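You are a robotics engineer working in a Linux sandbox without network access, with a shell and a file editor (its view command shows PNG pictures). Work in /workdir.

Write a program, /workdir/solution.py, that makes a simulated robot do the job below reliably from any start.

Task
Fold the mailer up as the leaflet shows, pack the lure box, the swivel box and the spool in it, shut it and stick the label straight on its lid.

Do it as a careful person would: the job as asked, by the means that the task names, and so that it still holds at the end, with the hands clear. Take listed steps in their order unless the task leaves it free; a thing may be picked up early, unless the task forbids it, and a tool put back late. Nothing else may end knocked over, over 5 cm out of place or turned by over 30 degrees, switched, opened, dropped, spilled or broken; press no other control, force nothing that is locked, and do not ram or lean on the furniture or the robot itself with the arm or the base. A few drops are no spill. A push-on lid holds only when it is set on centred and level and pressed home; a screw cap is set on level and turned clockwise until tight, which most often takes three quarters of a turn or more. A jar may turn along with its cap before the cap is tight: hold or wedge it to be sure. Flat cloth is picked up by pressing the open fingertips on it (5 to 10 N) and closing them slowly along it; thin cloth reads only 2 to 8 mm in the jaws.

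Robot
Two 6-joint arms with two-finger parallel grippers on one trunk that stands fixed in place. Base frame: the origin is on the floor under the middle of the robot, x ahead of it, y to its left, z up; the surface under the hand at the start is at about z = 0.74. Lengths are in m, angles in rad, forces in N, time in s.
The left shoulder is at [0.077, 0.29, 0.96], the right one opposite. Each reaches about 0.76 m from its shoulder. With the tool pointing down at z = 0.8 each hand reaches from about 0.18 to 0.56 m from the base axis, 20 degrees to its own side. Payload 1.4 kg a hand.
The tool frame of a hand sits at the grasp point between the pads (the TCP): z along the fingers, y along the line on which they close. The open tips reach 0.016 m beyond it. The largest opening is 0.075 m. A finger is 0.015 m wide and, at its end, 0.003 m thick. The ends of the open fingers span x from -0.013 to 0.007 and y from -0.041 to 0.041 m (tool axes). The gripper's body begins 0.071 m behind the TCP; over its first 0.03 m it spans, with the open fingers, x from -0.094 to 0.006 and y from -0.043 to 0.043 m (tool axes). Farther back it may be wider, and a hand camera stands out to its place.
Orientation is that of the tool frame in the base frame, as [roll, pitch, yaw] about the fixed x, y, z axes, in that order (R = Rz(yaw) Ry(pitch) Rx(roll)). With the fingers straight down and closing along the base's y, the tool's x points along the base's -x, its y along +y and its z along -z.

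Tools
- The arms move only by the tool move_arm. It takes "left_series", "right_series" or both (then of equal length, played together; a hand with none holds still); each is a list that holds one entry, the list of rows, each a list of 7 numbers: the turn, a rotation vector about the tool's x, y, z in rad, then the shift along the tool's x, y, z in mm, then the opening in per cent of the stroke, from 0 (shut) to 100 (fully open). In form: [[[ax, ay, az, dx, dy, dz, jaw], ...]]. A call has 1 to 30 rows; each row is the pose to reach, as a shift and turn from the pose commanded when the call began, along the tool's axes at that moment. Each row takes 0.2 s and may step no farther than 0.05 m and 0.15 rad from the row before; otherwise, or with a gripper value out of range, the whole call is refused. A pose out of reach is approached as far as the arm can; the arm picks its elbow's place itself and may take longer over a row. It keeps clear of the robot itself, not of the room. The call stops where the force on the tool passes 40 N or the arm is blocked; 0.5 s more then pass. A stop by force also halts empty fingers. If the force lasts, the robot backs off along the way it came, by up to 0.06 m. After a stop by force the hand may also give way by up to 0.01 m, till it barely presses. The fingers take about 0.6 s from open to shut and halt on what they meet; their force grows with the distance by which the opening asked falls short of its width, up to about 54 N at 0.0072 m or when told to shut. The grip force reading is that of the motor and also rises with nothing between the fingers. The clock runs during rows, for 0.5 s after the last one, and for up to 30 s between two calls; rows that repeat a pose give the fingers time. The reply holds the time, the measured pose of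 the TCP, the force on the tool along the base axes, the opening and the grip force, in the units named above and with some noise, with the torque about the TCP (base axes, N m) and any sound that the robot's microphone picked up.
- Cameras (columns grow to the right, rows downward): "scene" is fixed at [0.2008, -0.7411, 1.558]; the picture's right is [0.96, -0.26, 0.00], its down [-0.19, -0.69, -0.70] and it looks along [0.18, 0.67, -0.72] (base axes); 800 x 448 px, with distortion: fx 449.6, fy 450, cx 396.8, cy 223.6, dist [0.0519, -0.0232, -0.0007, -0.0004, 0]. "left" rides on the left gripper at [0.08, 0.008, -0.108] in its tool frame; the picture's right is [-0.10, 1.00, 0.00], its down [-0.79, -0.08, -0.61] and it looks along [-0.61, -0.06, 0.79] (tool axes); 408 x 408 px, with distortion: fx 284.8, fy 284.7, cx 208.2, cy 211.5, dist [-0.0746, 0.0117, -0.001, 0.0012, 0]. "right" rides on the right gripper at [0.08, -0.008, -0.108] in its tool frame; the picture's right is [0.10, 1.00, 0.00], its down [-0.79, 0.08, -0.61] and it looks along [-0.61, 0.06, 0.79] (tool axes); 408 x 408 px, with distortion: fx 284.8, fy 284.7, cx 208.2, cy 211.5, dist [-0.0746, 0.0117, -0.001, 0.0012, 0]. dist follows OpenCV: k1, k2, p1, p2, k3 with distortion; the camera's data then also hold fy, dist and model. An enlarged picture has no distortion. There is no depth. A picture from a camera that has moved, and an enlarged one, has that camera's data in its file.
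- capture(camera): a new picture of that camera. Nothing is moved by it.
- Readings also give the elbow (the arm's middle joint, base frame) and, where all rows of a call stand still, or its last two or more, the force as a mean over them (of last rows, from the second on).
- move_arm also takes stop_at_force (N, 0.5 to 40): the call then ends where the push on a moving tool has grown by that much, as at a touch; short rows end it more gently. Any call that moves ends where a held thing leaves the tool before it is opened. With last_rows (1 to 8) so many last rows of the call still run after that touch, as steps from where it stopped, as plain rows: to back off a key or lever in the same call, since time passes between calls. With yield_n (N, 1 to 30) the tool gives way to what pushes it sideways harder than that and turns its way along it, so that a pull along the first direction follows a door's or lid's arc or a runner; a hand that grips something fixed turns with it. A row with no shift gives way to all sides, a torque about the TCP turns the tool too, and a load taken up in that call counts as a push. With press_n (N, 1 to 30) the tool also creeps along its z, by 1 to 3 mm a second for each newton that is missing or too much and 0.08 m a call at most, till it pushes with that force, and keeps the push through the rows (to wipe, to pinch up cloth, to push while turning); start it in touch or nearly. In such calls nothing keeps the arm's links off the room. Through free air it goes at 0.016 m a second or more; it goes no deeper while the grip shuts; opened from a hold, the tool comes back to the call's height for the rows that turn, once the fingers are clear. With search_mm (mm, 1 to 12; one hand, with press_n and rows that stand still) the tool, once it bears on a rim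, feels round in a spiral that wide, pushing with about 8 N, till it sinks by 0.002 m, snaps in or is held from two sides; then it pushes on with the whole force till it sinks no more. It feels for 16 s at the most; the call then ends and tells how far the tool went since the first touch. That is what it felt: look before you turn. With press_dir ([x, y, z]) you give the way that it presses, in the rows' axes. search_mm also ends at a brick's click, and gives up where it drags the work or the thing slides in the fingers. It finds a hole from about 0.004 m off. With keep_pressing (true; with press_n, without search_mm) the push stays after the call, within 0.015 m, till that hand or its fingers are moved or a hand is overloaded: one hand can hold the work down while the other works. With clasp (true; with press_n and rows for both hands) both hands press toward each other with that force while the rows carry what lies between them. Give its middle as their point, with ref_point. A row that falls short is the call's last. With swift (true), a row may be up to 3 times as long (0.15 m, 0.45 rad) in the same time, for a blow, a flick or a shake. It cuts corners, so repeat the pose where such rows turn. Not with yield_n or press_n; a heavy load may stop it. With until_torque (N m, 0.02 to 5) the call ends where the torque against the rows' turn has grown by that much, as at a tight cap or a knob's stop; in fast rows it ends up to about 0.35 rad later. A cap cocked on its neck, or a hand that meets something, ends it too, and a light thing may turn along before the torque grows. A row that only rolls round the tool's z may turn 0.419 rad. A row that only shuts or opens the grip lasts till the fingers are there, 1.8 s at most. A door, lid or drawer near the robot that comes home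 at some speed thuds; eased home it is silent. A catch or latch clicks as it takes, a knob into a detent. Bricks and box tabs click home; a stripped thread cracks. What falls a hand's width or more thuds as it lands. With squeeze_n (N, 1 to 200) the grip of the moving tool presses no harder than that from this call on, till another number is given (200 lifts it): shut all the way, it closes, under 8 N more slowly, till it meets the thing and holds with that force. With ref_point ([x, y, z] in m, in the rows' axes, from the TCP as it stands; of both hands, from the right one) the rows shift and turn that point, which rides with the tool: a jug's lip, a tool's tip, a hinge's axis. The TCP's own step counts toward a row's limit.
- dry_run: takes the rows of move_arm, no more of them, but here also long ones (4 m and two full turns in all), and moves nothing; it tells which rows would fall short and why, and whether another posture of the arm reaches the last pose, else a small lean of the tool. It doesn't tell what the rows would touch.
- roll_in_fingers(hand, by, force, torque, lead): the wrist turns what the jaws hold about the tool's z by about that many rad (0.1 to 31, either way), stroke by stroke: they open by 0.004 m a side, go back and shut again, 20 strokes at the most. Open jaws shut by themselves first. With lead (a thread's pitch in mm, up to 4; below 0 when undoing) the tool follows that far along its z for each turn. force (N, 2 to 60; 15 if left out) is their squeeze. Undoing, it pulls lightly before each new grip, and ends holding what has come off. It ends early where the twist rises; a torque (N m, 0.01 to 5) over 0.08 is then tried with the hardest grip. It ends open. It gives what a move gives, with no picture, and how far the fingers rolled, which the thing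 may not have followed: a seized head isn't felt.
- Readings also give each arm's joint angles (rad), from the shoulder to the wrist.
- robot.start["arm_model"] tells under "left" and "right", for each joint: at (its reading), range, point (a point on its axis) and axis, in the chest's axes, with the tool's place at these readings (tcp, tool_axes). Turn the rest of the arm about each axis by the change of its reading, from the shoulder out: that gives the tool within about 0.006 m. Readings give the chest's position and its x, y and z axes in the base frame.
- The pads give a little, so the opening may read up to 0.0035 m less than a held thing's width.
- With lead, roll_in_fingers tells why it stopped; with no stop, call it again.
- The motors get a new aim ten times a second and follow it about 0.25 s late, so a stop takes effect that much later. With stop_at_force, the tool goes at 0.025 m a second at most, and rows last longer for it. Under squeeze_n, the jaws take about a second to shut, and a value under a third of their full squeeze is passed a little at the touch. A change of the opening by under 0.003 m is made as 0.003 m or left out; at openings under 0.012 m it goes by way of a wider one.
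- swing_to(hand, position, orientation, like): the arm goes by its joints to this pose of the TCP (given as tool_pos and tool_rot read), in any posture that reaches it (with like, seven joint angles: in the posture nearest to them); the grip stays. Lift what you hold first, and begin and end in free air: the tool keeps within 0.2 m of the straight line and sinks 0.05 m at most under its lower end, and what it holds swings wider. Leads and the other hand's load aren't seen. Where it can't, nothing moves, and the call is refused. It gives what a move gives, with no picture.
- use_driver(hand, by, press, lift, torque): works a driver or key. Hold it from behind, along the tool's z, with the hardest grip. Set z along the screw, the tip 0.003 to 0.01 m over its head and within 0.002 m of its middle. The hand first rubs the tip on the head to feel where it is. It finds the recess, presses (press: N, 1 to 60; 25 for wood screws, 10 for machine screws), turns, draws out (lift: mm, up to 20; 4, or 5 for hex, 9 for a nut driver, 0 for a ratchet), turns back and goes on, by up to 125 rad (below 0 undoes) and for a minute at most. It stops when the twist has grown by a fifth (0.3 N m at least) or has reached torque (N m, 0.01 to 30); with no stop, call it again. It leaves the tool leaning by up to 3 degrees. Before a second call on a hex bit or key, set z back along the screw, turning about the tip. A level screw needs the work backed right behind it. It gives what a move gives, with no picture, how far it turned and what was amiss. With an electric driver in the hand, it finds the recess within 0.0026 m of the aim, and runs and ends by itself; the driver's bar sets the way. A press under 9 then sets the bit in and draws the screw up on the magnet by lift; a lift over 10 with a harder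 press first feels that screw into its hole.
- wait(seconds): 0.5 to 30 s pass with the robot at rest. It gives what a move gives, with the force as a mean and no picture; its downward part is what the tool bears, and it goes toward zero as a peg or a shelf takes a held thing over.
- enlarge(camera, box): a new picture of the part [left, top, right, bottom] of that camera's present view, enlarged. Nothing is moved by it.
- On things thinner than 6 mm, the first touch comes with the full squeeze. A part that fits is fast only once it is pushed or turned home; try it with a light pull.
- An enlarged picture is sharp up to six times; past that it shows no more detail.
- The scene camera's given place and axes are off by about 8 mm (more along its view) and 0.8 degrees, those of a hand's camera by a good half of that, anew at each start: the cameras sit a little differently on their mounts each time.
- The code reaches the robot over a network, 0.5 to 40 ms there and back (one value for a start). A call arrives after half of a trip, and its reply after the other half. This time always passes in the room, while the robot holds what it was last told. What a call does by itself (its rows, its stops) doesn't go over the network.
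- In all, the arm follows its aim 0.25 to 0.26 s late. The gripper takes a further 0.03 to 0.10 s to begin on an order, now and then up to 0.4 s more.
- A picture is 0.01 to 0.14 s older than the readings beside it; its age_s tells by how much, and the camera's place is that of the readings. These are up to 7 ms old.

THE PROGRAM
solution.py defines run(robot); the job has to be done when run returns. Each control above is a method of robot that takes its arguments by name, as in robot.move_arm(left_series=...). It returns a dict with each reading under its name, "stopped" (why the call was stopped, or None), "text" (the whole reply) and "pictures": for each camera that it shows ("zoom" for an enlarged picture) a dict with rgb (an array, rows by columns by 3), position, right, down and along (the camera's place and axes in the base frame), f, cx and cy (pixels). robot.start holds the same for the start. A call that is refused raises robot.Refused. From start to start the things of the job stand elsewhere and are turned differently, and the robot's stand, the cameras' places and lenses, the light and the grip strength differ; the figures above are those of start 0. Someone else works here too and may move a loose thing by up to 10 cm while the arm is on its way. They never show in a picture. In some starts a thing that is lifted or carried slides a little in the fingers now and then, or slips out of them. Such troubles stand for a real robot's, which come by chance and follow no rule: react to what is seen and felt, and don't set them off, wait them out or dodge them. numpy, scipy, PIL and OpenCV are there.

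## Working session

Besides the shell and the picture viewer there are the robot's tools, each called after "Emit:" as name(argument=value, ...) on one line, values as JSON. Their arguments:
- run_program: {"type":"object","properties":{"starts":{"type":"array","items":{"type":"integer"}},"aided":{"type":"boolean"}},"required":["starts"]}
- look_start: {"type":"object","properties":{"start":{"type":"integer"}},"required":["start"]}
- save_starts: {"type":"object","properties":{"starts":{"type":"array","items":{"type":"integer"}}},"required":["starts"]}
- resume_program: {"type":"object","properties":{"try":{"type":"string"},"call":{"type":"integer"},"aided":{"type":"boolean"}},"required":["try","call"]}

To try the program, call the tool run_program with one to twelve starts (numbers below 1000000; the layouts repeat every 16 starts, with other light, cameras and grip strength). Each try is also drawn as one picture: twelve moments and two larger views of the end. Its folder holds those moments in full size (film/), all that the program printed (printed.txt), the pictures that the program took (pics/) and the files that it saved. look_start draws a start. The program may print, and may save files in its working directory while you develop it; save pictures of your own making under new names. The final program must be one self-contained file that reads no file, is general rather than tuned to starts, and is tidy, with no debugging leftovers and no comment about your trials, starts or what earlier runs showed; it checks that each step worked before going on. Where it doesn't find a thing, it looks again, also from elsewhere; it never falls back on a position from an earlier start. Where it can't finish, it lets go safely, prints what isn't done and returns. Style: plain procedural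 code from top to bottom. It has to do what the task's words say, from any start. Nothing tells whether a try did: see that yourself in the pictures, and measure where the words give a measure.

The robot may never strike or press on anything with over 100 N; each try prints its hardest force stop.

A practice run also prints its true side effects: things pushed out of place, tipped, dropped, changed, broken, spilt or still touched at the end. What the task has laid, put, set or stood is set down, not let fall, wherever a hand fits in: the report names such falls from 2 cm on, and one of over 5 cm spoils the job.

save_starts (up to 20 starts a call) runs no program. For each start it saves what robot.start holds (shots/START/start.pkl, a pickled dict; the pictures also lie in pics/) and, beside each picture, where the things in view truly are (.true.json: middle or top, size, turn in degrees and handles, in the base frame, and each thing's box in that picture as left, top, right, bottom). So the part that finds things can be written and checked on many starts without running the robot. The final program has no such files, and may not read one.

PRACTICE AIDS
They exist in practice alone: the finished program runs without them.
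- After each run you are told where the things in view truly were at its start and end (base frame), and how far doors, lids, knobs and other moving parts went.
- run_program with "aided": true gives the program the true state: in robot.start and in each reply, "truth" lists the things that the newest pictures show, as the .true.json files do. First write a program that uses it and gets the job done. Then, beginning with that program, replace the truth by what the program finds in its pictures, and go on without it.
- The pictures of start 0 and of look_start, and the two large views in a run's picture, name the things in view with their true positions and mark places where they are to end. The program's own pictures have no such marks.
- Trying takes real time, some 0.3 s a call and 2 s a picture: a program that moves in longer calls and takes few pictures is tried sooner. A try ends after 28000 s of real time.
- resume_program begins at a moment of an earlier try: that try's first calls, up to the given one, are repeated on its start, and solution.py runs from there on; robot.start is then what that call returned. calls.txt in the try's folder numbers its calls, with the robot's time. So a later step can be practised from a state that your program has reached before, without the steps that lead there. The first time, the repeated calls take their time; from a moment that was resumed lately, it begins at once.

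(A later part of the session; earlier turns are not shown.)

View /workdir/v/a.png

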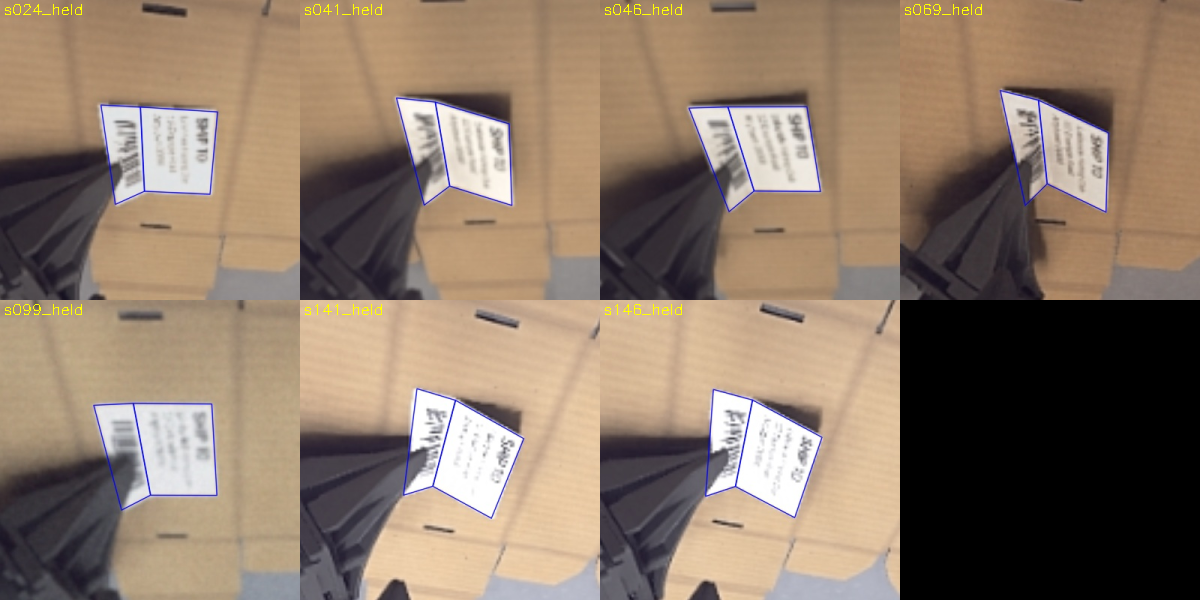

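Emit:
run_program(starts=[0,16,4,6,7,11,14], aided=true)

```text
start 0: the program ran to its end; ended at 228 s after 124 calls; force stops 0; side effects: none; picture: runs/074_start0/film.png
truly, at the start (base frame, m): mailer middle [0.403, -0.021, 0.741], turned -100.0 degrees; lure box middle [0.64, 0.154, 0.748], turned 14.0 degrees; mailer inside top [0.407, -0.022, 0.743], turned -100.0 degrees; swivel box middle [0.357, 0.381, 0.748], turned -87.0 degrees; spool middle [0.608, 0.283, 0.748], turned -90.0 degrees; label middle [0.443, -0.424, 0.815], turned -69.0 degrees; mailer left front ear middle [0.34, 0.102, 0.741], turned to -0.0 degrees (shut 90.0, open 0.0); mailer right front ear middle [0.303, -0.116, 0.741], turned to -0.0 degrees (shut 90.0, open 0.0); mailer front wall middle [0.32, -0.007, 0.741], turned to -0.0 degrees (shut 90.0, open 0.0); mailer left outer wall middle [0.425, 0.107, 0.741], turned to -0.0 degrees (shut 90.0, open 0.0); mailer left wall top middle [0.432, 0.147, 0.741], turned to 0.0 degrees (shut 90.0, open 0.0); mailer left inner wall middle [0.438, 0.185, 0.741], turned to 0.0 degrees (shut 90.0, open 0.0); mailer right outer wall middle [0.381, -0.149, 0.741], turned to -0.0 degrees (shut 90.0, open 0.0); mailer right wall top middle [0.374, -0.188, 0.741], turned to 0.0 degrees (shut 90.0, open 0.0); mailer right inner wall middle [0.368, -0.227, 0.741], turned to 0.0 degrees (shut 90.0, open 0.0); mailer left back ear middle [0.503, 0.074, 0.741], turned to 0.0 degrees (shut 90.0, open 0.0)
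truly, at the end (base frame, m): mailer middle [0.444, -0.036, 0.742], turned -78.0 degrees; lure box middle [0.58, 0.406, 0.748], turned 11.0 degrees; mailer inside top [0.448, -0.035, 0.743], turned -78.0 degrees; swivel box middle [0.357, 0.381, 0.748], turned -87.0 degrees; spool middle [0.608, 0.283, 0.748], turned -90.0 degrees; label middle [0.447, -0.046, 0.743], turned -78.0 degrees; mailer right front ear middle [0.386, -0.161, 0.742], turned to 0.1 degrees (shut 90.0, open 0.0); label feeder middle [0.49, -0.406, 0.777], turned -69.0 degrees; mailer right inner wall middle [0.487, -0.24, 0.742], turned to 0.0 degrees (shut 90.0, open 0.0); mailer right wall top middle [0.479, -0.202, 0.742], turned to 0.0 degrees (shut 90.0, open 0.0); mailer right outer wall middle [0.471, -0.163, 0.742], turned to 0.0 degrees (shut 90.0, open 0.0); mailer left front ear middle [0.341, 0.056, 0.742], turned to 0.2 degrees (shut 90.0, open 0.0); mailer left outer wall middle [0.418, 0.092, 0.742], turned to 0.0 degrees (shut 90.0, open 0.0); mailer front wall middle [0.362, -0.053, 0.742], turned to 0.1 degrees (shut 90.0, open 0.0); mailer left back ear middle [0.502, 0.09, 0.742], turned to 0.2 degrees (shut 90.0, open 0.0); mailer right back ear middle [0.548, -0.127, 0.742], turned to 0.0 degrees (shut 90.0, open 0.0)
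truly, parts that move: mailer left front ear turns from 90 (shut) to 0 (open) degrees: -0 at the start, -0 to 0.5 on the way, 0.2 at the end; mailer right front ear turns from 90 (shut) to 0 (open) degrees: -0 at the start, -0 to 0.1 on the way, 0.1 at the end; mailer front wall turns from 90 (shut) to 0 (open) degrees: -0 at the start, -0 to 0.1 on the way, 0.1 at the end; mailer left outer wall turns from 90 (shut) to 0 (open) degrees: -0 at the start, -0 to 0.2 on the way, 0 at the end; mailer left wall top turns from 90 (shut) to 0 (open) degrees: 0 at the start, 0 to 0.1 on the way, 0.1 at the end; mailer left inner wall turns from 90 (shut) to 0 (open) degrees: 0 at the start, 0 to 0 on the way, -0 at the end; mailer right outer wall turns from 90 (shut) to 0 (open) degrees: -0 at the start, -0 to 0.1 on the way, 0 at the end; mailer right wall top turns from 90 (shut) to 0 (open) degrees: 0 at the start, 0 to 0 on the way, 0 at the end
303 s; == end 124 228

start 16: the program ran to its end; ended at 216 s after 120 calls; force stops 0; side effects: none; picture: runs/074_start16/film.png
truly, at the start (base frame, m): mailer middle [0.403, -0.021, 0.741], turned -100.0 degrees; lure box middle [0.64, 0.154, 0.748], turned 14.0 degrees; mailer inside top [0.407, -0.022, 0.743], turned -100.0 degrees; swivel box middle [0.357, 0.381, 0.748], turned -87.0 degrees; spool middle [0.608, 0.283, 0.748], turned -90.0 degrees; label middle [0.443, -0.424, 0.815], turned -69.0 degrees; mailer right front ear middle [0.303, -0.116, 0.741], turned to -0.0 degrees (shut 90.0, open 0.0); mailer right outer wall middle [0.381, -0.149, 0.741], turned to -0.0 degrees (shut 90.0, open 0.0); mailer right wall top middle [0.374, -0.188, 0.741], turned to 0.0 degrees (shut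 90.0, open 0.0); mailer front wall middle [0.32, -0.007, 0.741], turned to -0.0 degrees (shut 90.0, open 0.0); mailer right inner wall middle [0.368, -0.227, 0.741], turned to 0.0 degrees (shut 90.0, open 0.0); mailer left front ear middle [0.34, 0.102, 0.741], turned to -0.0 degrees (shut 90.0, open 0.0); mailer right back ear middle [0.465, -0.144, 0.741], turned to 0.0 degrees (shut 90.0, open 0.0); mailer left wall top middle [0.432, 0.147, 0.741], turned to 0.0 degrees (shut 90.0, open 0.0); mailer back wall middle [0.486, -0.035, 0.741], turned to -0.0 degrees (shut 90.0, open 0.0); mailer left inner wall middle [0.438, 0.185, 0.741], turned to 0.0 degrees (shut 90.0, open 0.0)
truly, at the end (base frame, m): mailer middle [0.443, -0.04, 0.742], turned -79.0 degrees; lure box middle [0.561, 0.388, 0.748], turned 9.0 degrees; mailer inside top [0.447, -0.04, 0.743], turned -79.0 degrees; swivel box middle [0.357, 0.381, 0.748], turned -87.0 degrees; spool middle [0.608, 0.283, 0.748], turned -90.0 degrees; label middle [0.446, -0.052, 0.743], turned -77.0 degrees; mailer right front ear middle [0.384, -0.165, 0.742], turned to 0.3 degrees (shut 90.0, open 0.0); label feeder middle [0.49, -0.406, 0.777], turned -69.0 degrees; mailer left inner wall middle [0.402, 0.164, 0.742], turned to -0.0 degrees (shut 90.0, open 0.0); mailer right inner wall middle [0.484, -0.245, 0.742], turned to 0.0 degrees (shut 90.0, open 0.0); mailer right wall top middle [0.477, -0.207, 0.742], turned to -0.0 degrees (shut 90.0, open 0.0); mailer left wall top middle [0.41, 0.126, 0.742], turned to 0.0 degrees (shut 90.0, open 0.0); mailer right outer wall middle [0.469, -0.168, 0.742], turned to 0.0 degrees (shut 90.0, open 0.0); mailer front wall middle [0.361, -0.057, 0.742], turned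 to 0.1 degrees (shut 90.0, open 0.0); mailer left front ear middle [0.341, 0.052, 0.742], turned to 0.0 degrees (shut 90.0, open 0.0); mailer left outer wall middle [0.418, 0.087, 0.742], turned to 0.0 degrees (shut 90.0, open 0.0)
truly, parts that move: mailer right front ear turns from 90 (shut) to 0 (open) degrees: -0 at the start, -0 to 0.3 on the way, 0.3 at the end; mailer right outer wall turns from 90 (shut) to 0 (open) degrees: -0 at the start, -0 to 0.3 on the way, 0 at the end; mailer right wall top turns from 90 (shut) to 0 (open) degrees: 0 at the start, 0 to 0 on the way, -0 at the end; mailer front wall turns from 90 (shut) to 0 (open) degrees: -0 at the start, -0 to 0.1 on the way, 0.1 at the end; mailer right inner wall turns from 90 (shut) to 0 (open) degrees: 0 at the start, 0 to 0 on the way, 0 at the end; mailer left front ear turns from 90 (shut) to 0 (open) degrees: -0 at the start, -0 to 0.1 on the way, 0 at the end; mailer right back ear turns from 90 (shut) to 0 (open) degrees: 0 at the start, 0 to 0.3 on the way, 0.3 at the end; mailer left wall top turns from 90 (shut) to 0 (open) degrees: 0 at the start, 0 to 0 on the way, 0 at the end
276 s; == end 120 216

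start 4: the program ran to its end; ended at 206 s after 113 calls; force stops 0; side effects: none; picture: runs/074_start4/film.png
truly, at the start (base frame, m): mailer middle [0.404, -0.016, 0.741], turned -53.0 degrees; lure box middle [0.395, 0.323, 0.748], turned 23.0 degrees; mailer inside top [0.407, -0.014, 0.743], turned -53.0 degrees; swivel box middle [0.53, 0.267, 0.748], turned -169.0 degrees; spool middle [0.555, 0.473, 0.748], turned -144.0 degrees; label middle [0.421, -0.354, 0.815], turned -108.0 degrees; mailer left inner wall middle [0.279, 0.151, 0.741], turned to -0.0 degrees (shut 90.0, open 0.0); mailer left wall top middle [0.302, 0.12, 0.741], turned to -0.0 degrees (shut 90.0, open 0.0); mailer left back ear middle [0.404, 0.122, 0.741], turned to 0.0 degrees (shut 90.0, open 0.0); mailer left outer wall middle [0.326, 0.088, 0.741], turned to -0.0 degrees (shut 90.0, open 0.0); mailer left lid wing middle [0.471, 0.169, 0.741], turned to 0.0 degrees (shut 90.0, open 0.0); label feeder middle [0.469, -0.369, 0.777], turned -108.0 degrees; mailer left front ear middle [0.272, 0.023, 0.741], turned to -0.0 degrees (shut 90.0, open 0.0); mailer back wall middle [0.472, 0.034, 0.741], turned to -0.0 degrees (shut 90.0, open 0.0); mailer lid middle [0.538, 0.084, 0.741], turned to -0.0 degrees (shut 90.0, open 0.0); mailer tuck flap middle [0.6, 0.131, 0.741], turned to -0.0 degrees (shut 90.0, open 0.0)
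truly, at the end (base frame, m): mailer middle [0.509, -0.031, 0.742], turned -71.0 degrees; lure box middle [0.395, 0.323, 0.748], turned 23.0 degrees; mailer inside top [0.513, -0.03, 0.743], turned -71.0 degrees; swivel box middle [0.53, 0.267, 0.748], turned -169.0 degrees; spool middle [0.555, 0.473, 0.748], turned -144.0 degrees; label middle [0.511, -0.041, 0.743], turned -70.0 degrees; label feeder middle [0.469, -0.369, 0.777], turned -108.0 degrees; mailer left inner wall middle [0.442, 0.166, 0.742], turned to 0.0 degrees (shut 90.0, open 0.0); mailer right front ear middle [0.467, -0.163, 0.742], turned to 0.1 degrees (shut 90.0, open 0.0); mailer left wall top middle [0.454, 0.13, 0.742], turned to 0.1 degrees (shut 90.0, open 0.0); mailer left front ear middle [0.395, 0.047, 0.742], turned to 0.0 degrees (shut 90.0, open 0.0); mailer left outer wall middle [0.467, 0.092, 0.742], turned to 0.0 degrees (shut 90.0, open 0.0); mailer front wall middle [0.43, -0.058, 0.742], turned to 0.1 degrees (shut 90.0, open 0.0); mailer right inner wall middle [0.577, -0.229, 0.742], turned to -0.0 degrees (shut 90.0, open 0.0); mailer right wall top middle [0.564, -0.192, 0.742], turned to 0.0 degrees (shut 90.0, open 0.0); mailer right outer wall middle [0.551, -0.154, 0.742], turned to 0.1 degrees (shut 90.0, open 0.0)
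truly, parts that move: mailer left inner wall turns from 90 (shut) to 0 (open) degrees: -0 at the start, -0 to -0 on the way, 0 at the end; mailer left wall top turns from 90 (shut) to 0 (open) degrees: -0 at the start, -0 to 0.1 on the way, 0.1 at the end; mailer left back ear turns from 90 (shut) to 0 (open) degrees: 0 at the start, 0 to 0.3 on the way, 0.2 at the end; mailer left outer wall turns from 90 (shut) to 0 (open) degrees: -0 at the start, -0 to 0.1 on the way, 0 at the end; mailer left lid wing turns from 90 (shut) to 0 (open) degrees: 0 at the start, 0 to 0.2 on the way, 0.2 at the end; mailer left front ear turns from 90 (shut) to 0 (open) degrees: -0 at the start, -0 to -0 on the way, 0 at the end; mailer back wall turns from 90 (shut) to 0 (open) degrees: -0 at the start, -0 to -0 on the way, 0 at the end; mailer lid turns from 90 (shut) to 0 (open) degrees: -0 at the start, -0.1 to -0 on the way, -0 at the end
271 s; == end 113 206

start 6: the program ran to its end; ended at 228 s after 130 calls; force stops 1, the hardest at 40 N; side effects: none; picture: runs/074_start6/film.png
truly, at the start (base frame, m): mailer middle [0.448, -0.029, 0.741], turned -126.0 degrees; lure box middle [0.419, 0.305, 0.748], turned 179.0 degrees; mailer inside top [0.451, -0.032, 0.743], turned -126.0 degrees; swivel box middle [0.423, 0.408, 0.748], turned 74.0 degrees; spool middle [0.461, 0.221, 0.748], turned 60.0 degrees; label middle [0.357, -0.345, 0.815], turned -123.0 degrees; mailer right front ear middle [0.316, -0.071, 0.741], turned to -0.0 degrees (shut 90.0, open 0.0); mailer right outer wall middle [0.371, -0.135, 0.741], turned to -0.0 degrees (shut 90.0, open 0.0); mailer right wall top middle [0.348, -0.167, 0.741], turned to 0.0 degrees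 (shut 90.0, open 0.0); mailer right inner wall middle [0.325, -0.199, 0.741], turned to 0.0 degrees (shut 90.0, open 0.0); mailer front wall middle [0.38, 0.02, 0.741], turned to -0.0 degrees (shut 90.0, open 0.0); mailer right back ear middle [0.449, -0.168, 0.741], turned to 0.0 degrees (shut 90.0, open 0.0); mailer back wall middle [0.516, -0.079, 0.741], turned to -0.0 degrees (shut 90.0, open 0.0); mailer left front ear middle [0.446, 0.109, 0.741], turned to -0.0 degrees (shut 90.0, open 0.0); mailer right lid wing middle [0.518, -0.214, 0.741], turned to 0.0 degrees (shut 90.0, open 0.0); mailer left outer wall middle [0.524, 0.076, 0.741], turned to -0.0 degrees (shut 90.0, open 0.0)
truly, at the end (base frame, m): mailer middle [0.484, -0.022, 0.741], turned -76.0 degrees; mailer inside top [0.488, -0.021, 0.743], turned -76.0 degrees; swivel box middle [0.423, 0.408, 0.748], turned 74.0 degrees; spool middle [0.562, 0.333, 0.748], turned -8.0 degrees; label middle [0.486, -0.032, 0.743], turned -75.0 degrees; label feeder middle [0.399, -0.372, 0.777], turned -123.0 degrees; mailer right front ear middle [0.43, -0.149, 0.742], turned to 0.0 degrees (shut 90.0, open 0.0); mailer left inner wall middle [0.434, 0.181, 0.742], turned to -0.0 degrees (shut 90.0, open 0.0); mailer left wall top middle [0.443, 0.143, 0.742], turned to -0.0 degrees (shut 90.0, open 0.0); mailer right inner wall middle [0.534, -0.225, 0.742], turned to 0.0 degrees (shut 90.0, open 0.0); mailer right wall top middle [0.524, -0.187, 0.742], turned to 0.3 degrees (shut 90.0, open 0.0); mailer left front ear middle [0.377, 0.066, 0.742], turned to 0.1 degrees (shut 90.0, open 0.0); mailer right outer wall middle [0.515, -0.148, 0.742], turned to 0.0 degrees (shut 90.0, open 0.0); mailer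 left outer wall middle [0.453, 0.104, 0.742], turned to 0.0 degrees (shut 90.0, open 0.0); mailer front wall middle [0.402, -0.042, 0.742], turned to 0.0 degrees (shut 90.0, open 0.0); mailer left back ear middle [0.537, 0.105, 0.742], turned to 0.1 degrees (shut 90.0, open 0.0)
truly, parts that move: mailer right front ear turns from 90 (shut) to 0 (open) degrees: -0 at the start, -0 to -0 on the way, 0 at the end; mailer right outer wall turns from 90 (shut) to 0 (open) degrees: -0 at the start, -0 to 0.1 on the way, 0 at the end; mailer right wall top turns from 90 (shut) to 0 (open) degrees: 0 at the start, 0 to 0.3 on the way, 0.3 at the end; mailer right inner wall turns from 90 (shut) to 0 (open) degrees: 0 at the start, 0 to 0 on the way, 0 at the end; mailer front wall turns from 90 (shut) to 0 (open) degrees: -0 at the start, -0 to -0 on the way, 0 at the end; mailer right back ear turns from 90 (shut) to 0 (open) degrees: 0 at the start, 0 to 0.9 on the way, 0.1 at the end; mailer back wall turns from 90 (shut) to 0 (open) degrees: -0 at the start, -0 to -0 on the way, 0 at the end; mailer left front ear turns from 90 (shut) to 0 (open) degrees: -0 at the start, -0 to 0.1 on the way, 0.1 at the end
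312 s; == end 130 228

start 7: the program ran to its end; ended at 313 s after 179 calls; force stops 0; side effects: none; picture: runs/074_start7/film.png
truly, at the start (base frame, m): mailer middle [0.538, -0.045, 0.741], turned 93.0 degrees; lure box middle [0.337, 0.262, 0.748], turned 108.0 degrees; mailer inside top [0.534, -0.045, 0.743], turned 93.0 degrees; swivel box middle [0.433, 0.248, 0.748], turned -110.0 degrees; spool middle [0.616, 0.317, 0.748], turned 53.0 degrees; label middle [0.435, -0.435, 0.815], turned -57.0 degrees; mailer right lid wing middle [0.368, 0.055, 0.741], turned to 0.0 degrees (shut 90.0, open 0.0); label feeder middle [0.477, -0.408, 0.777], turned -57.0 degrees; mailer right back ear middle [0.45, 0.062, 0.741], turned to 0.0 degrees (shut 90.0, open 0.0); mailer tuck flap middle [0.293, -0.057, 0.741], turned to -0.0 degrees (shut 90.0, open 0.0); mailer lid middle [0.371, -0.053, 0.741], turned to -0.0 degrees (shut 90.0, open 0.0); mailer right inner wall middle [0.528, 0.164, 0.741], turned to 0.0 degrees (shut 90.0, open 0.0); mailer right wall top middle [0.53, 0.125, 0.741], turned to 0.0 degrees (shut 90.0, open 0.0); mailer right outer wall middle [0.531, 0.085, 0.741], turned to -0.0 degrees (shut 90.0, open 0.0); mailer back wall middle [0.453, -0.049, 0.741], turned to -0.0 degrees (shut 90.0, open 0.0); mailer left lid wing middle [0.378, -0.161, 0.741], turned to 0.0 degrees (shut 90.0, open 0.0)
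truly, at the end (base frame, m): mailer middle [0.404, -0.07, 0.741], turned -77.0 degrees; lure box middle [0.337, 0.262, 0.748], turned 108.0 degrees; mailer inside top [0.408, -0.069, 0.743], turned -77.0 degrees; swivel box middle [0.447, 0.29, 0.748], turned 178.0 degrees; spool middle [0.616, 0.317, 0.748], turned 53.0 degrees; label middle [0.407, -0.08, 0.743], turned -76.0 degrees; mailer right front ear middle [0.349, -0.197, 0.742], turned to 0.1 degrees (shut 90.0, open 0.0); label feeder middle [0.476, -0.407, 0.777], turned -58.0 degrees; mailer right inner wall middle [0.451, -0.273, 0.742], turned to -0.1 degrees (shut 90.0, open 0.0); mailer left inner wall middle [0.357, 0.133, 0.742], turned to -0.0 degrees (shut 90.0, open 0.0); mailer right wall top middle [0.443, -0.236, 0.742], turned to 0.1 degrees (shut 90.0, open 0.0); mailer right outer wall middle [0.434, -0.197, 0.742], turned to 0.0 degrees (shut 90.0, open 0.0); mailer left wall top middle [0.366, 0.095, 0.742], turned to 0.2 degrees (shut 90.0, open 0.0); mailer front wall middle [0.323, -0.089, 0.742], turned to 0.0 degrees (shut 90.0, open 0.0); mailer left outer wall middle [0.375, 0.057, 0.742], turned to 0.0 degrees (shut 90.0, open 0.0); mailer left front ear middle [0.299, 0.019, 0.742], turned to 0.0 degrees (shut 90.0, open 0.0)
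truly, parts that move: mailer right lid wing turns from 90 (shut) to 0 (open) degrees: 0 at the start, 0 to 0.2 on the way, 0.2 at the end; mailer right back ear turns from 90 (shut) to 0 (open) degrees: 0 at the start, 0 to 1.4 on the way, 1.3 at the end; mailer tuck flap turns from 90 (shut) to 0 (open) degrees: -0 at the start, -0 to -0 on the way, 0 at the end; mailer lid turns from 90 (shut) to 0 (open) degrees: -0 at the start, -0 to -0 on the way, -0 at the end; mailer right inner wall turns from 90 (shut) to 0 (open) degrees: 0 at the start, -0.1 to 0 on the way, -0.1 at the end; mailer right wall top turns from 90 (shut) to 0 (open) degrees: 0 at the start, 0 to 0.2 on the way, 0.1 at the end; mailer right outer wall turns from 90 (shut) to 0 (open) degrees: -0 at the start, -0 to 0.2 on the way, 0 at the end; mailer back wall turns from 90 (shut) to 0 (open) degrees: -0 at the start, -0 to -0 on the way, 0 at the end
477 s; == end 179 313

start 11: the program ran to its end; ended at 284 s after 157 calls; force stops 0; side effects: none; picture: runs/074_start11/film.png
truly, at the start (base frame, m): mailer middle [0.464, -0.08, 0.741], turned 133.0 degrees; lure box middle [0.46, 0.147, 0.748], turned -136.0 degrees; mailer inside top [0.461, -0.083, 0.743], turned 133.0 degrees; swivel box middle [0.447, 0.373, 0.748], turned 174.0 degrees; spool middle [0.69, 0.203, 0.748], turned 169.0 degrees; label middle [0.515, -0.387, 0.815], turned -68.0 degrees; mailer right inner wall middle [0.322, 0.073, 0.741], turned to -0.0 degrees (shut 90.0, open 0.0); mailer right lid wing middle [0.269, -0.113, 0.741], turned to -0.0 degrees (shut 90.0, open 0.0); mailer right wall top middle [0.349, 0.044, 0.741], turned to -0.0 degrees (shut 90.0, open 0.0);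 mailer lid middle [0.342, -0.193, 0.741], turned to -0.0 degrees (shut 90.0, open 0.0); mailer right back ear middle [0.328, -0.055, 0.741], turned to 0.0 degrees (shut 90.0, open 0.0); mailer tuck flap middle [0.284, -0.247, 0.741], turned to -0.0 degrees (shut 90.0, open 0.0); mailer back wall middle [0.402, -0.138, 0.741], turned to -0.0 degrees (shut 90.0, open 0.0); mailer right front ear middle [0.449, 0.057, 0.741], turned to -0.0 degrees (shut 90.0, open 0.0); mailer right outer wall middle [0.376, 0.015, 0.741], turned to -0.0 degrees (shut 90.0, open 0.0); mailer left lid wing middle [0.417, -0.272, 0.741], turned to 0.0 degrees (shut 90.0, open 0.0)
truly, at the end (base frame, m): mailer middle [0.528, 0.009, 0.742], turned 171.0 degrees; lure box middle [0.567, 0.311, 0.748], turned -178.0 degrees; mailer inside top [0.527, 0.005, 0.743], turned 171.0 degrees; swivel box middle [0.447, 0.373, 0.748], turned 174.0 degrees; spool middle [0.674, 0.412, 0.748], turned 161.0 degrees; label middle [0.515, -0.387, 0.815], turned -68.0 degrees; mailer tuck flap middle [0.49, -0.233, 0.741], turned to 0.0 degrees (shut 90.0, open 0.0); mailer right front ear middle [0.431, 0.108, 0.742], turned to 0.0 degrees (shut 90.0, open 0.0); mailer lid middle [0.502, -0.155, 0.742], turned to -0.0 degrees (shut 90.0, open 0.0); label feeder middle [0.561, -0.367, 0.777], turned -68.0 degrees; mailer right lid wing middle [0.395, -0.137, 0.742], turned to 0.0 degrees (shut 90.0, open 0.0); mailer front wall middle [0.541, 0.092, 0.742], turned to 0.0 degrees (shut 90.0, open 0.0); mailer left lid wing middle [0.609, -0.17, 0.742], turned to 0.0 degrees (shut 90.0, open 0.0); mailer back wall middle [0.515, -0.074, 0.742], turned to -0.0 degrees (shut 90.0, open 0.0); mailer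 right back ear middle [0.406, -0.055, 0.742], turned to 0.0 degrees (shut 90.0, open 0.0); mailer right outer wall middle [0.399, 0.029, 0.742], turned to -0.0 degrees (shut 90.0, open 0.0)
truly, parts that move: mailer right inner wall turns from 90 (shut) to 0 (open) degrees: -0 at the start, -0 to -0 on the way, 0 at the end; mailer right lid wing turns from 90 (shut) to 0 (open) degrees: -0 at the start, -0 to -0 on the way, 0 at the end; mailer right wall top turns from 90 (shut) to 0 (open) degrees: -0 at the start, -0 to 0.1 on the way, 0 at the end; mailer lid turns from 90 (shut) to 0 (open) degrees: -0 at the start, -0 to -0 on the way, -0 at the end; mailer right back ear turns from 90 (shut) to 0 (open) degrees: 0 at the start, 0 to 0 on the way, 0 at the end; mailer tuck flap turns from 90 (shut) to 0 (open) degrees: -0 at the start, -0 to -0 on the way, 0 at the end; mailer back wall turns from 90 (shut) to 0 (open) degrees: -0 at the start, -0 to -0 on the way, -0 at the end; mailer right front ear turns from 90 (shut) to 0 (open) degrees: -0 at the start, -0 to -0 on the way, 0 at the end
342 s; == ready 78 130 | FAILED fold the blank did not slide into place ['fold_up:2095', 'slide_to:1223']

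start 14: the program ran to its end; ended at 230 s after 129 calls; force stops 1, the hardest at 40 N; side effects: none; picture: runs/074_start14/film.png
truly, at the start (base frame, m): mailer middle [0.412, -0.145, 0.741], turned -86.0 degrees; lure box middle [0.366, 0.184, 0.748], turned 83.0 degrees; mailer inside top [0.416, -0.144, 0.743], turned -86.0 degrees; swivel box middle [0.439, 0.241, 0.748], turned -79.0 degrees; spool middle [0.565, 0.107, 0.748], turned 86.0 degrees; label middle [0.408, -0.506, 0.815], turned -80.0 degrees; mailer right front ear middle [0.338, -0.261, 0.741], turned to -0.0 degrees (shut 90.0, open 0.0); mailer right outer wall middle [0.421, -0.274, 0.741], turned to -0.0 degrees (shut 90.0, open 0.0); mailer right wall top middle [0.424, -0.314, 0.741], turned to 0.0 degrees (shut 90.0, open 0.0); mailer left front ear middle [0.322, -0.04, 0.741], turned to -0.0 degrees (shut 90.0, open 0.0); mailer front wall middle [0.329, -0.151, 0.741], turned to -0.0 degrees (shut 90.0, open 0.0); mailer right inner wall middle [0.427, -0.353, 0.741], turned to 0.0 degrees (shut 90.0, open 0.0); mailer left inner wall middle [0.397, 0.063, 0.741], turned to 0.0 degrees (shut 90.0, open 0.0); mailer left wall top middle [0.4, 0.025, 0.741], turned to 0.0 degrees (shut 90.0, open 0.0); mailer right back ear middle [0.502, -0.249, 0.741], turned to 0.0 degrees (shut 90.0, open 0.0); mailer left outer wall middle [0.403, -0.015, 0.741], turned to -0.0 degrees (shut 90.0, open 0.0)
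truly, at the end (base frame, m): mailer middle [0.465, -0.145, 0.742], turned -87.0 degrees; lure box middle [0.366, 0.184, 0.748], turned 83.0 degrees; mailer inside top [0.469, -0.145, 0.743], turned -87.0 degrees; swivel box middle [0.439, 0.241, 0.748], turned -79.0 degrees; spool middle [0.565, 0.107, 0.748], turned 86.0 degrees; label middle [0.467, -0.152, 0.744], turned -86.0 degrees; mailer right front ear middle [0.389, -0.26, 0.742], turned to 0.1 degrees (shut 90.0, open 0.0); mailer right wall top middle [0.474, -0.315, 0.742], turned to -0.0 degrees (shut 90.0, open 0.0); mailer front wall middle [0.382, -0.15, 0.742], turned to 0.2 degrees (shut 90.0, open 0.0); mailer right inner wall middle [0.476, -0.354, 0.742], turned to -0.0 degrees (shut 90.0, open 0.0); mailer right outer wall middle [0.472, -0.275, 0.742], turned to 0.2 degrees (shut 90.0, open 0.0); label feeder middle [0.457, -0.498, 0.777], turned -80.0 degrees; mailer right back ear middle [0.554, -0.252, 0.742], turned to 0.1 degrees (shut 90.0, open 0.0); mailer left front ear middle [0.377, -0.039, 0.742], turned to 0.1 degrees (shut 90.0, open 0.0); mailer back wall middle [0.549, -0.141, 0.741], turned to -0.0 degrees (shut 90.0, open 0.0); mailer left inner wall middle [0.454, 0.063, 0.742], turned to 0.0 degrees (shut 90.0, open 0.0)
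truly, parts that move: mailer right front ear turns from 90 (shut) to 0 (open) degrees: -0 at the start, -0 to 0.1 on the way, 0.1 at the end; mailer right outer wall turns from 90 (shut) to 0 (open) degrees: -0 at the start, -0 to 0.2 on the way, 0.2 at the end; mailer right wall top turns from 90 (shut) to 0 (open) degrees: 0 at the start, 0 to 0 on the way, -0 at the end; mailer left front ear turns from 90 (shut) to 0 (open) degrees: -0 at the start, -0 to 0.2 on the way, 0.1 at the end; mailer front wall turns from 90 (shut) to 0 (open) degrees: -0 at the start, -0 to 0.2 on the way, 0.2 at the end; mailer right inner wall turns from 90 (shut) to 0 (open) degrees: 0 at the start, 0 to 0 on the way, -0 at the end; mailer left inner wall turns from 90 (shut) to 0 (open) degrees: 0 at the start, 0 to 0 on the way, 0 at the end; mailer left wall top turns from 90 (shut) to 0 (open) degrees: 0 at the start, 0 to 0.1 on the way, 0.1 at the end
299 s; == end 129 230
```

```bash
cd /workdir && for k in 0 16 4 6 7 14; do echo "=== $k"; sed -n '/== fold/,$p' runs/074_start$k/out.txt | grep -v '^== \|every row\|^{\|look l' | cut -c1-160; done; echo; cut -c1-200 runs/074_start11/out.txt; grep -c slide runs/074_start*/out.txt
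```

```text
=== 0
  label (12, 35) 6 0.0002 [-1.5 -0.5  0.1]
   tw 3 [-0.3  0.3  1.7] 0.0003 [-2.5 19.1 14. ] 0 0
   tw 5 [-0.2  0.2  1.3] 0.0003 [ 0.4 12.6 -4. ] 1 0
   tw 7 [0.2 3.7 7.6] 0.0002 [-0.4  7.6 -2. ] 21 0
   tw 9 [0.8 3.6 8.3] 0.0002 [ 1.9  7.8 -1. ] 21 0
   tw 11 [1.  4.1 8.6] 0.0002 [0.3 9.5 1. ] 18 0
  twisted [ 0.9  1.1 -0.1]
  held label [3.  1.5] [3.7 4.1 6.9] 1.0
  laid [-2.  -0.2 -0.6]
  label at (array([10.7,  0.9,  3. ]), np.float64(-0.4521709025051665))
[124] end: M(444,-36,742,y-78,t0) 
=== 16
  label (12, 35) 6 0.0004 [-1.2 -3.5  1.1]
   tw 3 [-0.1 -0.1  2. ] 0.0004 [-6.2 23.6  5. ] 0 0
   tw 5 [ 0.2 -0.3  1.4] 0.0004 [-3.5 39.7  2. ] 0 0
   tw 7 [0.3 0.1 1.7] 0.0004 [-0.7  6.7 -2. ] 6 0
   tw 9 [1.8 2.9 6.7] 0.0004 [-3.3  5.5  2. ] 13 0
   tw 11 [1.  4.6 9.2] 0.0004 [0.3 9.5 1. ] 14 0
  twisted [ 0.8  1.5 -0.1]
  held label [0.9 4.7] [ 1.4 42.6 41.3] 1.0
  laid [-0.9  0.7  0. ]
  label at (array([12.4,  1.1,  3. ]), np.float64(1.9959309368531222))
[120] end: M(443,-40,742,y-79,t0) 
=== 4
  label (22, 35) 6 0.0003 [-0.2  1.8 -0.6]
   tw 3 [ 2.7  9.5 14.9] 0.0003 [-8.9 -1.8 -3. ] 41 0
   tw 5 [ 6.2  8.9 14.4] 0.0003 [8.  4.7 6. ] 42 0
   tw 7 [ 4.1  7.2 12. ] 0.0003 [7.  4.4 5. ] 41 0
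   tw 9 [ 3.9  7.6 13.7] 0.0003 [8.3 3.7 1. ] 42 0
   tw 11 [ 3.3  7.4 13.5] 0.0003 [4.1 3.4 1. ] 42 0
  twisted [ 0.9  0.7 -1.4]
  held label [3.4 2.2] [-2.7 71.7 71.9] 1.0
  laid [0.  2.  2.3]
  label at (array([10.3, -1.1,  3. ]), np.float64(1.0358610777993131))
[113] end: M(509,-31,742,y-71,t0) 
=== 6
  label (32, 55) 6 0.0002 [ 1.4  1.5 -1.1]
   tw 3 [ 5.6 10.9 14.8] 0.0002 [ 5.3 -2.4  5. ] 3 0
   tw 5 [ 4.9  8.  11.2] 0.0002 [4.3 4.3 5. ] 4 0
   tw 7 [3.7 8.  9.8] 0.0002 [4.4 0.6 7. ] 6 0
   tw 9 [ 5.2  8.8 10.9] 0.0002 [1.9 2.5 3. ] 8 0
   tw 11 [ 4.3  8.3 10. ] 0.0002 [ 3.8  5.1 10. ] 10 0
  twisted [-3.1 -1.  -2.1]
  held label [ 3.9 -0.6] [-3.  59.  56.6] 1.0
  laid [-1.1  2.3  4.7]
  ! 111 stopped in row 8 (left hand): the force on the tool passed its limit at 40 N (the readings are from after the stop); the commanded pose is now the measu
  label at (array([9.1, 0.6, 3. ]), np.float64(0.6801139135866843))
[130] end: M(484,-22,741,y-76,t0) 
=== 7
  label (2, 35) 6 0.0 [-1.9 -0.1  0.7]
   tw 3 [-0.5  1.   1.1] 0.0 [-1.  28.6 12. ] 0 0
   tw 5 [-0.4  0.7  0.8] 0.0 [ 5.1 69.3 16. ] 0 0
   tw 7 [-0.6  0.7  0.6] 0.0003 [ 2.8 81.8 10. ] 0 0
   tw 9 [-2.2 -0.2  1.8] 0.0003 [ 2.3 88.2  3. ] 2 1
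   tw 11 [-3.5 -0.6  2.5] 0.0003 [ 5.4 90.9 -5. ] 3 3
  twisted [  0.6  -1.2 -13.3]
   tw 3 [0.5 0.  1.7] 0.0 [-15.8  42.4  14. ] 0 0
   tw 6 [-1.3  0.1  1. ] 0.0003 [ 1.9 78.7 13. ] 1 1
   tw 10 [-3.8 -0.6  2.5] 0.0003 [ 5.6 85.9  3. ] 2 2
   tw 13 [-5.3 -1.9  3.6] 0.0003 [ 4.3 96.5  1. ] 4 4
   tw 16 [-8.7 -3.1  5.7] 0.0003 [  6.1 102.5  -7. ] 6 6
  twisted [  0.   -1.1 -13.1]
   tw 3 [-0.6  0.1  1.6] 0.0 [-16.2  -5.9 -25. ] 0 0
   tw 8 [-2.  -0.1  1.4] 0.0003 [ 2.8 81.8  3. ] 1 1
   tw 12 [-4.2 -1.5  3.2] 0.0003 [ 4.6 98.7 -3. ] 3 3
   tw 16 [-7.7 -2.9  5.3] 0.0003 [  2.8 108.4 -11. ] 6 6
   tw 21 [-11.1  -4.    6.7] 0.0005 [  9.8 109.7 -15. ] 8 8
  twisted [ -0.   -1.5 -12.8]
  label (2, 35) 4 0.0003 [-0.6 -2.2  2.4]
   tw 3 [-0.  -0.2  1.6] 0.0003 [ 5.2 21.9 -2. ] 0 0
   tw 5 [-0.7 -1.9  1.2] 0.0003 [ 2.1 65.2  9. ] 0 0
   tw 7 [-0.6 -1.7  1.2] 0.0003 [  7.3   7.1 -15. ] 1 0
   tw 9 [3.6 2.  6.8] 0.0003 [-6.   8.9  0. ] 11 0
   tw 11 [2.3 3.  6.6] 0.0003 [-4.3 11.4 -3. ] 12 0
  twisted [1.1 0.9 0.3]
  held label [1.7 0.5] [ 2.6 23.7 26.4] 1.0
  laid [-1.8 -1.  -0. ]
  label at (array([10.3,  0.8,  3. ]), np.float64(0.7509003972621069))
[179] end: M(404,-70,741,y-77,t0) rbe~=1
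=== 14
  label (2, 35) 6 0.0002 [-5.2 -2.7  0.8]
   tw 3 [0.1 0.3 2.3] 0.0002 [-7.1 27.3 19. ] 0 0
   tw 5 [ 0.3 -0.   1.7] 0.0002 [-3.9 82.5 32. ] 0 0
   tw 7 [-0.9 -0.2  2.4] 0.0002 [-4.3 86.6 25. ] 1 1
   tw 9 [1.1 3.6 8.6] 0.0002 [ 3.6 10.6  2. ] 7 0
   tw 11 [2.1 4.2 9.4] 0.0002 [ 2.6 10.7 -2. ] 10 0
  twisted [0.5 0.8 0.4]
  held label [7.4 5.2] [ 1.7 27.8 29.3] 1.0
  laid [-1.6 -0.1 -2.4]
  ! 114 stopped in row 7 (left hand): the force on the tool passed its limit at 40 N (the readings are from after the stop); the commanded pose is now the measu
  label at (array([7., 2., 3.]), np.float64(0.6400380260589928))
[129] end: M(465,-145,742,y-87,t0) 

cal [0.9 1.  0.4 0.4 0.6 0.6 0.3 0.6 0.4 0.3 0.5 0.4 1.  0.6 0.7 0.7 0.6 0.3 0.5] [467.9 -74.  133.8]
== cal 49 76
goal [495. -10.] -74.0 0.3273069833364454 0.5760000000000012
  pick lure box (22, 0, 0) felt -1.853546373938304 width 0.0349 [-0.4  2.2  1.5]
  pick spool (42, 0, 0) felt -0.7987440821083336 width 0.0528 [-0.8  1.2  2.1]
  [78] look r 0.94 M(467,-72,134) err(-2,1,0.1) 
== ready 78 130
  slide 558 -158 251
  touch [-0.8  2.3] [array([-0.4, -3.5,  1.2]), array([-6.2, -2.3, 10. ])]
  [87] look r 0.94 M(525,12,166) err(0,2,-0.1) 
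  slide 404 -120 260
  touch [-1.1  7.3] [array([-1.5, -7. ,  1.3]), array([-4.8,  2.6,  4.6])]
  [96] look r 0.94 M(525,21,173) err(-0,3,-0.0) 
  slide 392 -108 246
  ! 100 stopped in row 6 (left hand): the arm was blocked (arm near the other arm); the commanded pose is now the measured one []
  [106] look r 0.94 M(522,22,171) err(1,3,-0.4) 
  slide 393 -111 247
  ! 110 stopped in row 5 (left hand): the arm was blocked (arm near the other arm); the commanded pose is now the measured one []
  [116] look r 0.94 M(521,22,171) err(0,3,-0.4) 
  slide 392 -111 246
  ! 120 stopped in row 5 (left hand): the arm was blocked (hand on something outside); the commanded pose is now the measured one []
  [126] look r 0.93 M(522,25,171) err(-0,4,0.1) 
  slide 390 -113 248
  touch [-1.1  7.6] [array([-2.2, -8. ,  1.7]), array([-9.1,  4.4,  6.7])]
  [135] look r 0.95 M(526,22,171) err(1,3,-0.4) 
  slide 393 -112 251
  touch [-0.8  7.7] [array([-3.1, -8.4,  2.1]), array([-8.6,  4.1,  5.2])]
  [144] look r 0.95 M(529,21,172) err(-0,2,-0.1) 
  slide 394 -110 252
  touch [-1.   8.2] [array([ 0.6, -7.2,  1.4]), array([-7.9,  6.1,  3.3])]
  [153] look r 0.95 M(531,19,172) err(0,3,-0.3) 
FAILED fold the blank did not slide into place ['fold_up:2095', 'slide_to:1223']
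[157] fail: M(528,9,742,y171,t0) 
runs/074_start0/out.txt:2
runs/074_start11/out.txt:9
runs/074_start14/out.txt:3
runs/074_start16/out.txt:2
runs/074_start4/out.txt:2
runs/074_start6/out.txt:2
runs/074_start7/out.txt:4
```

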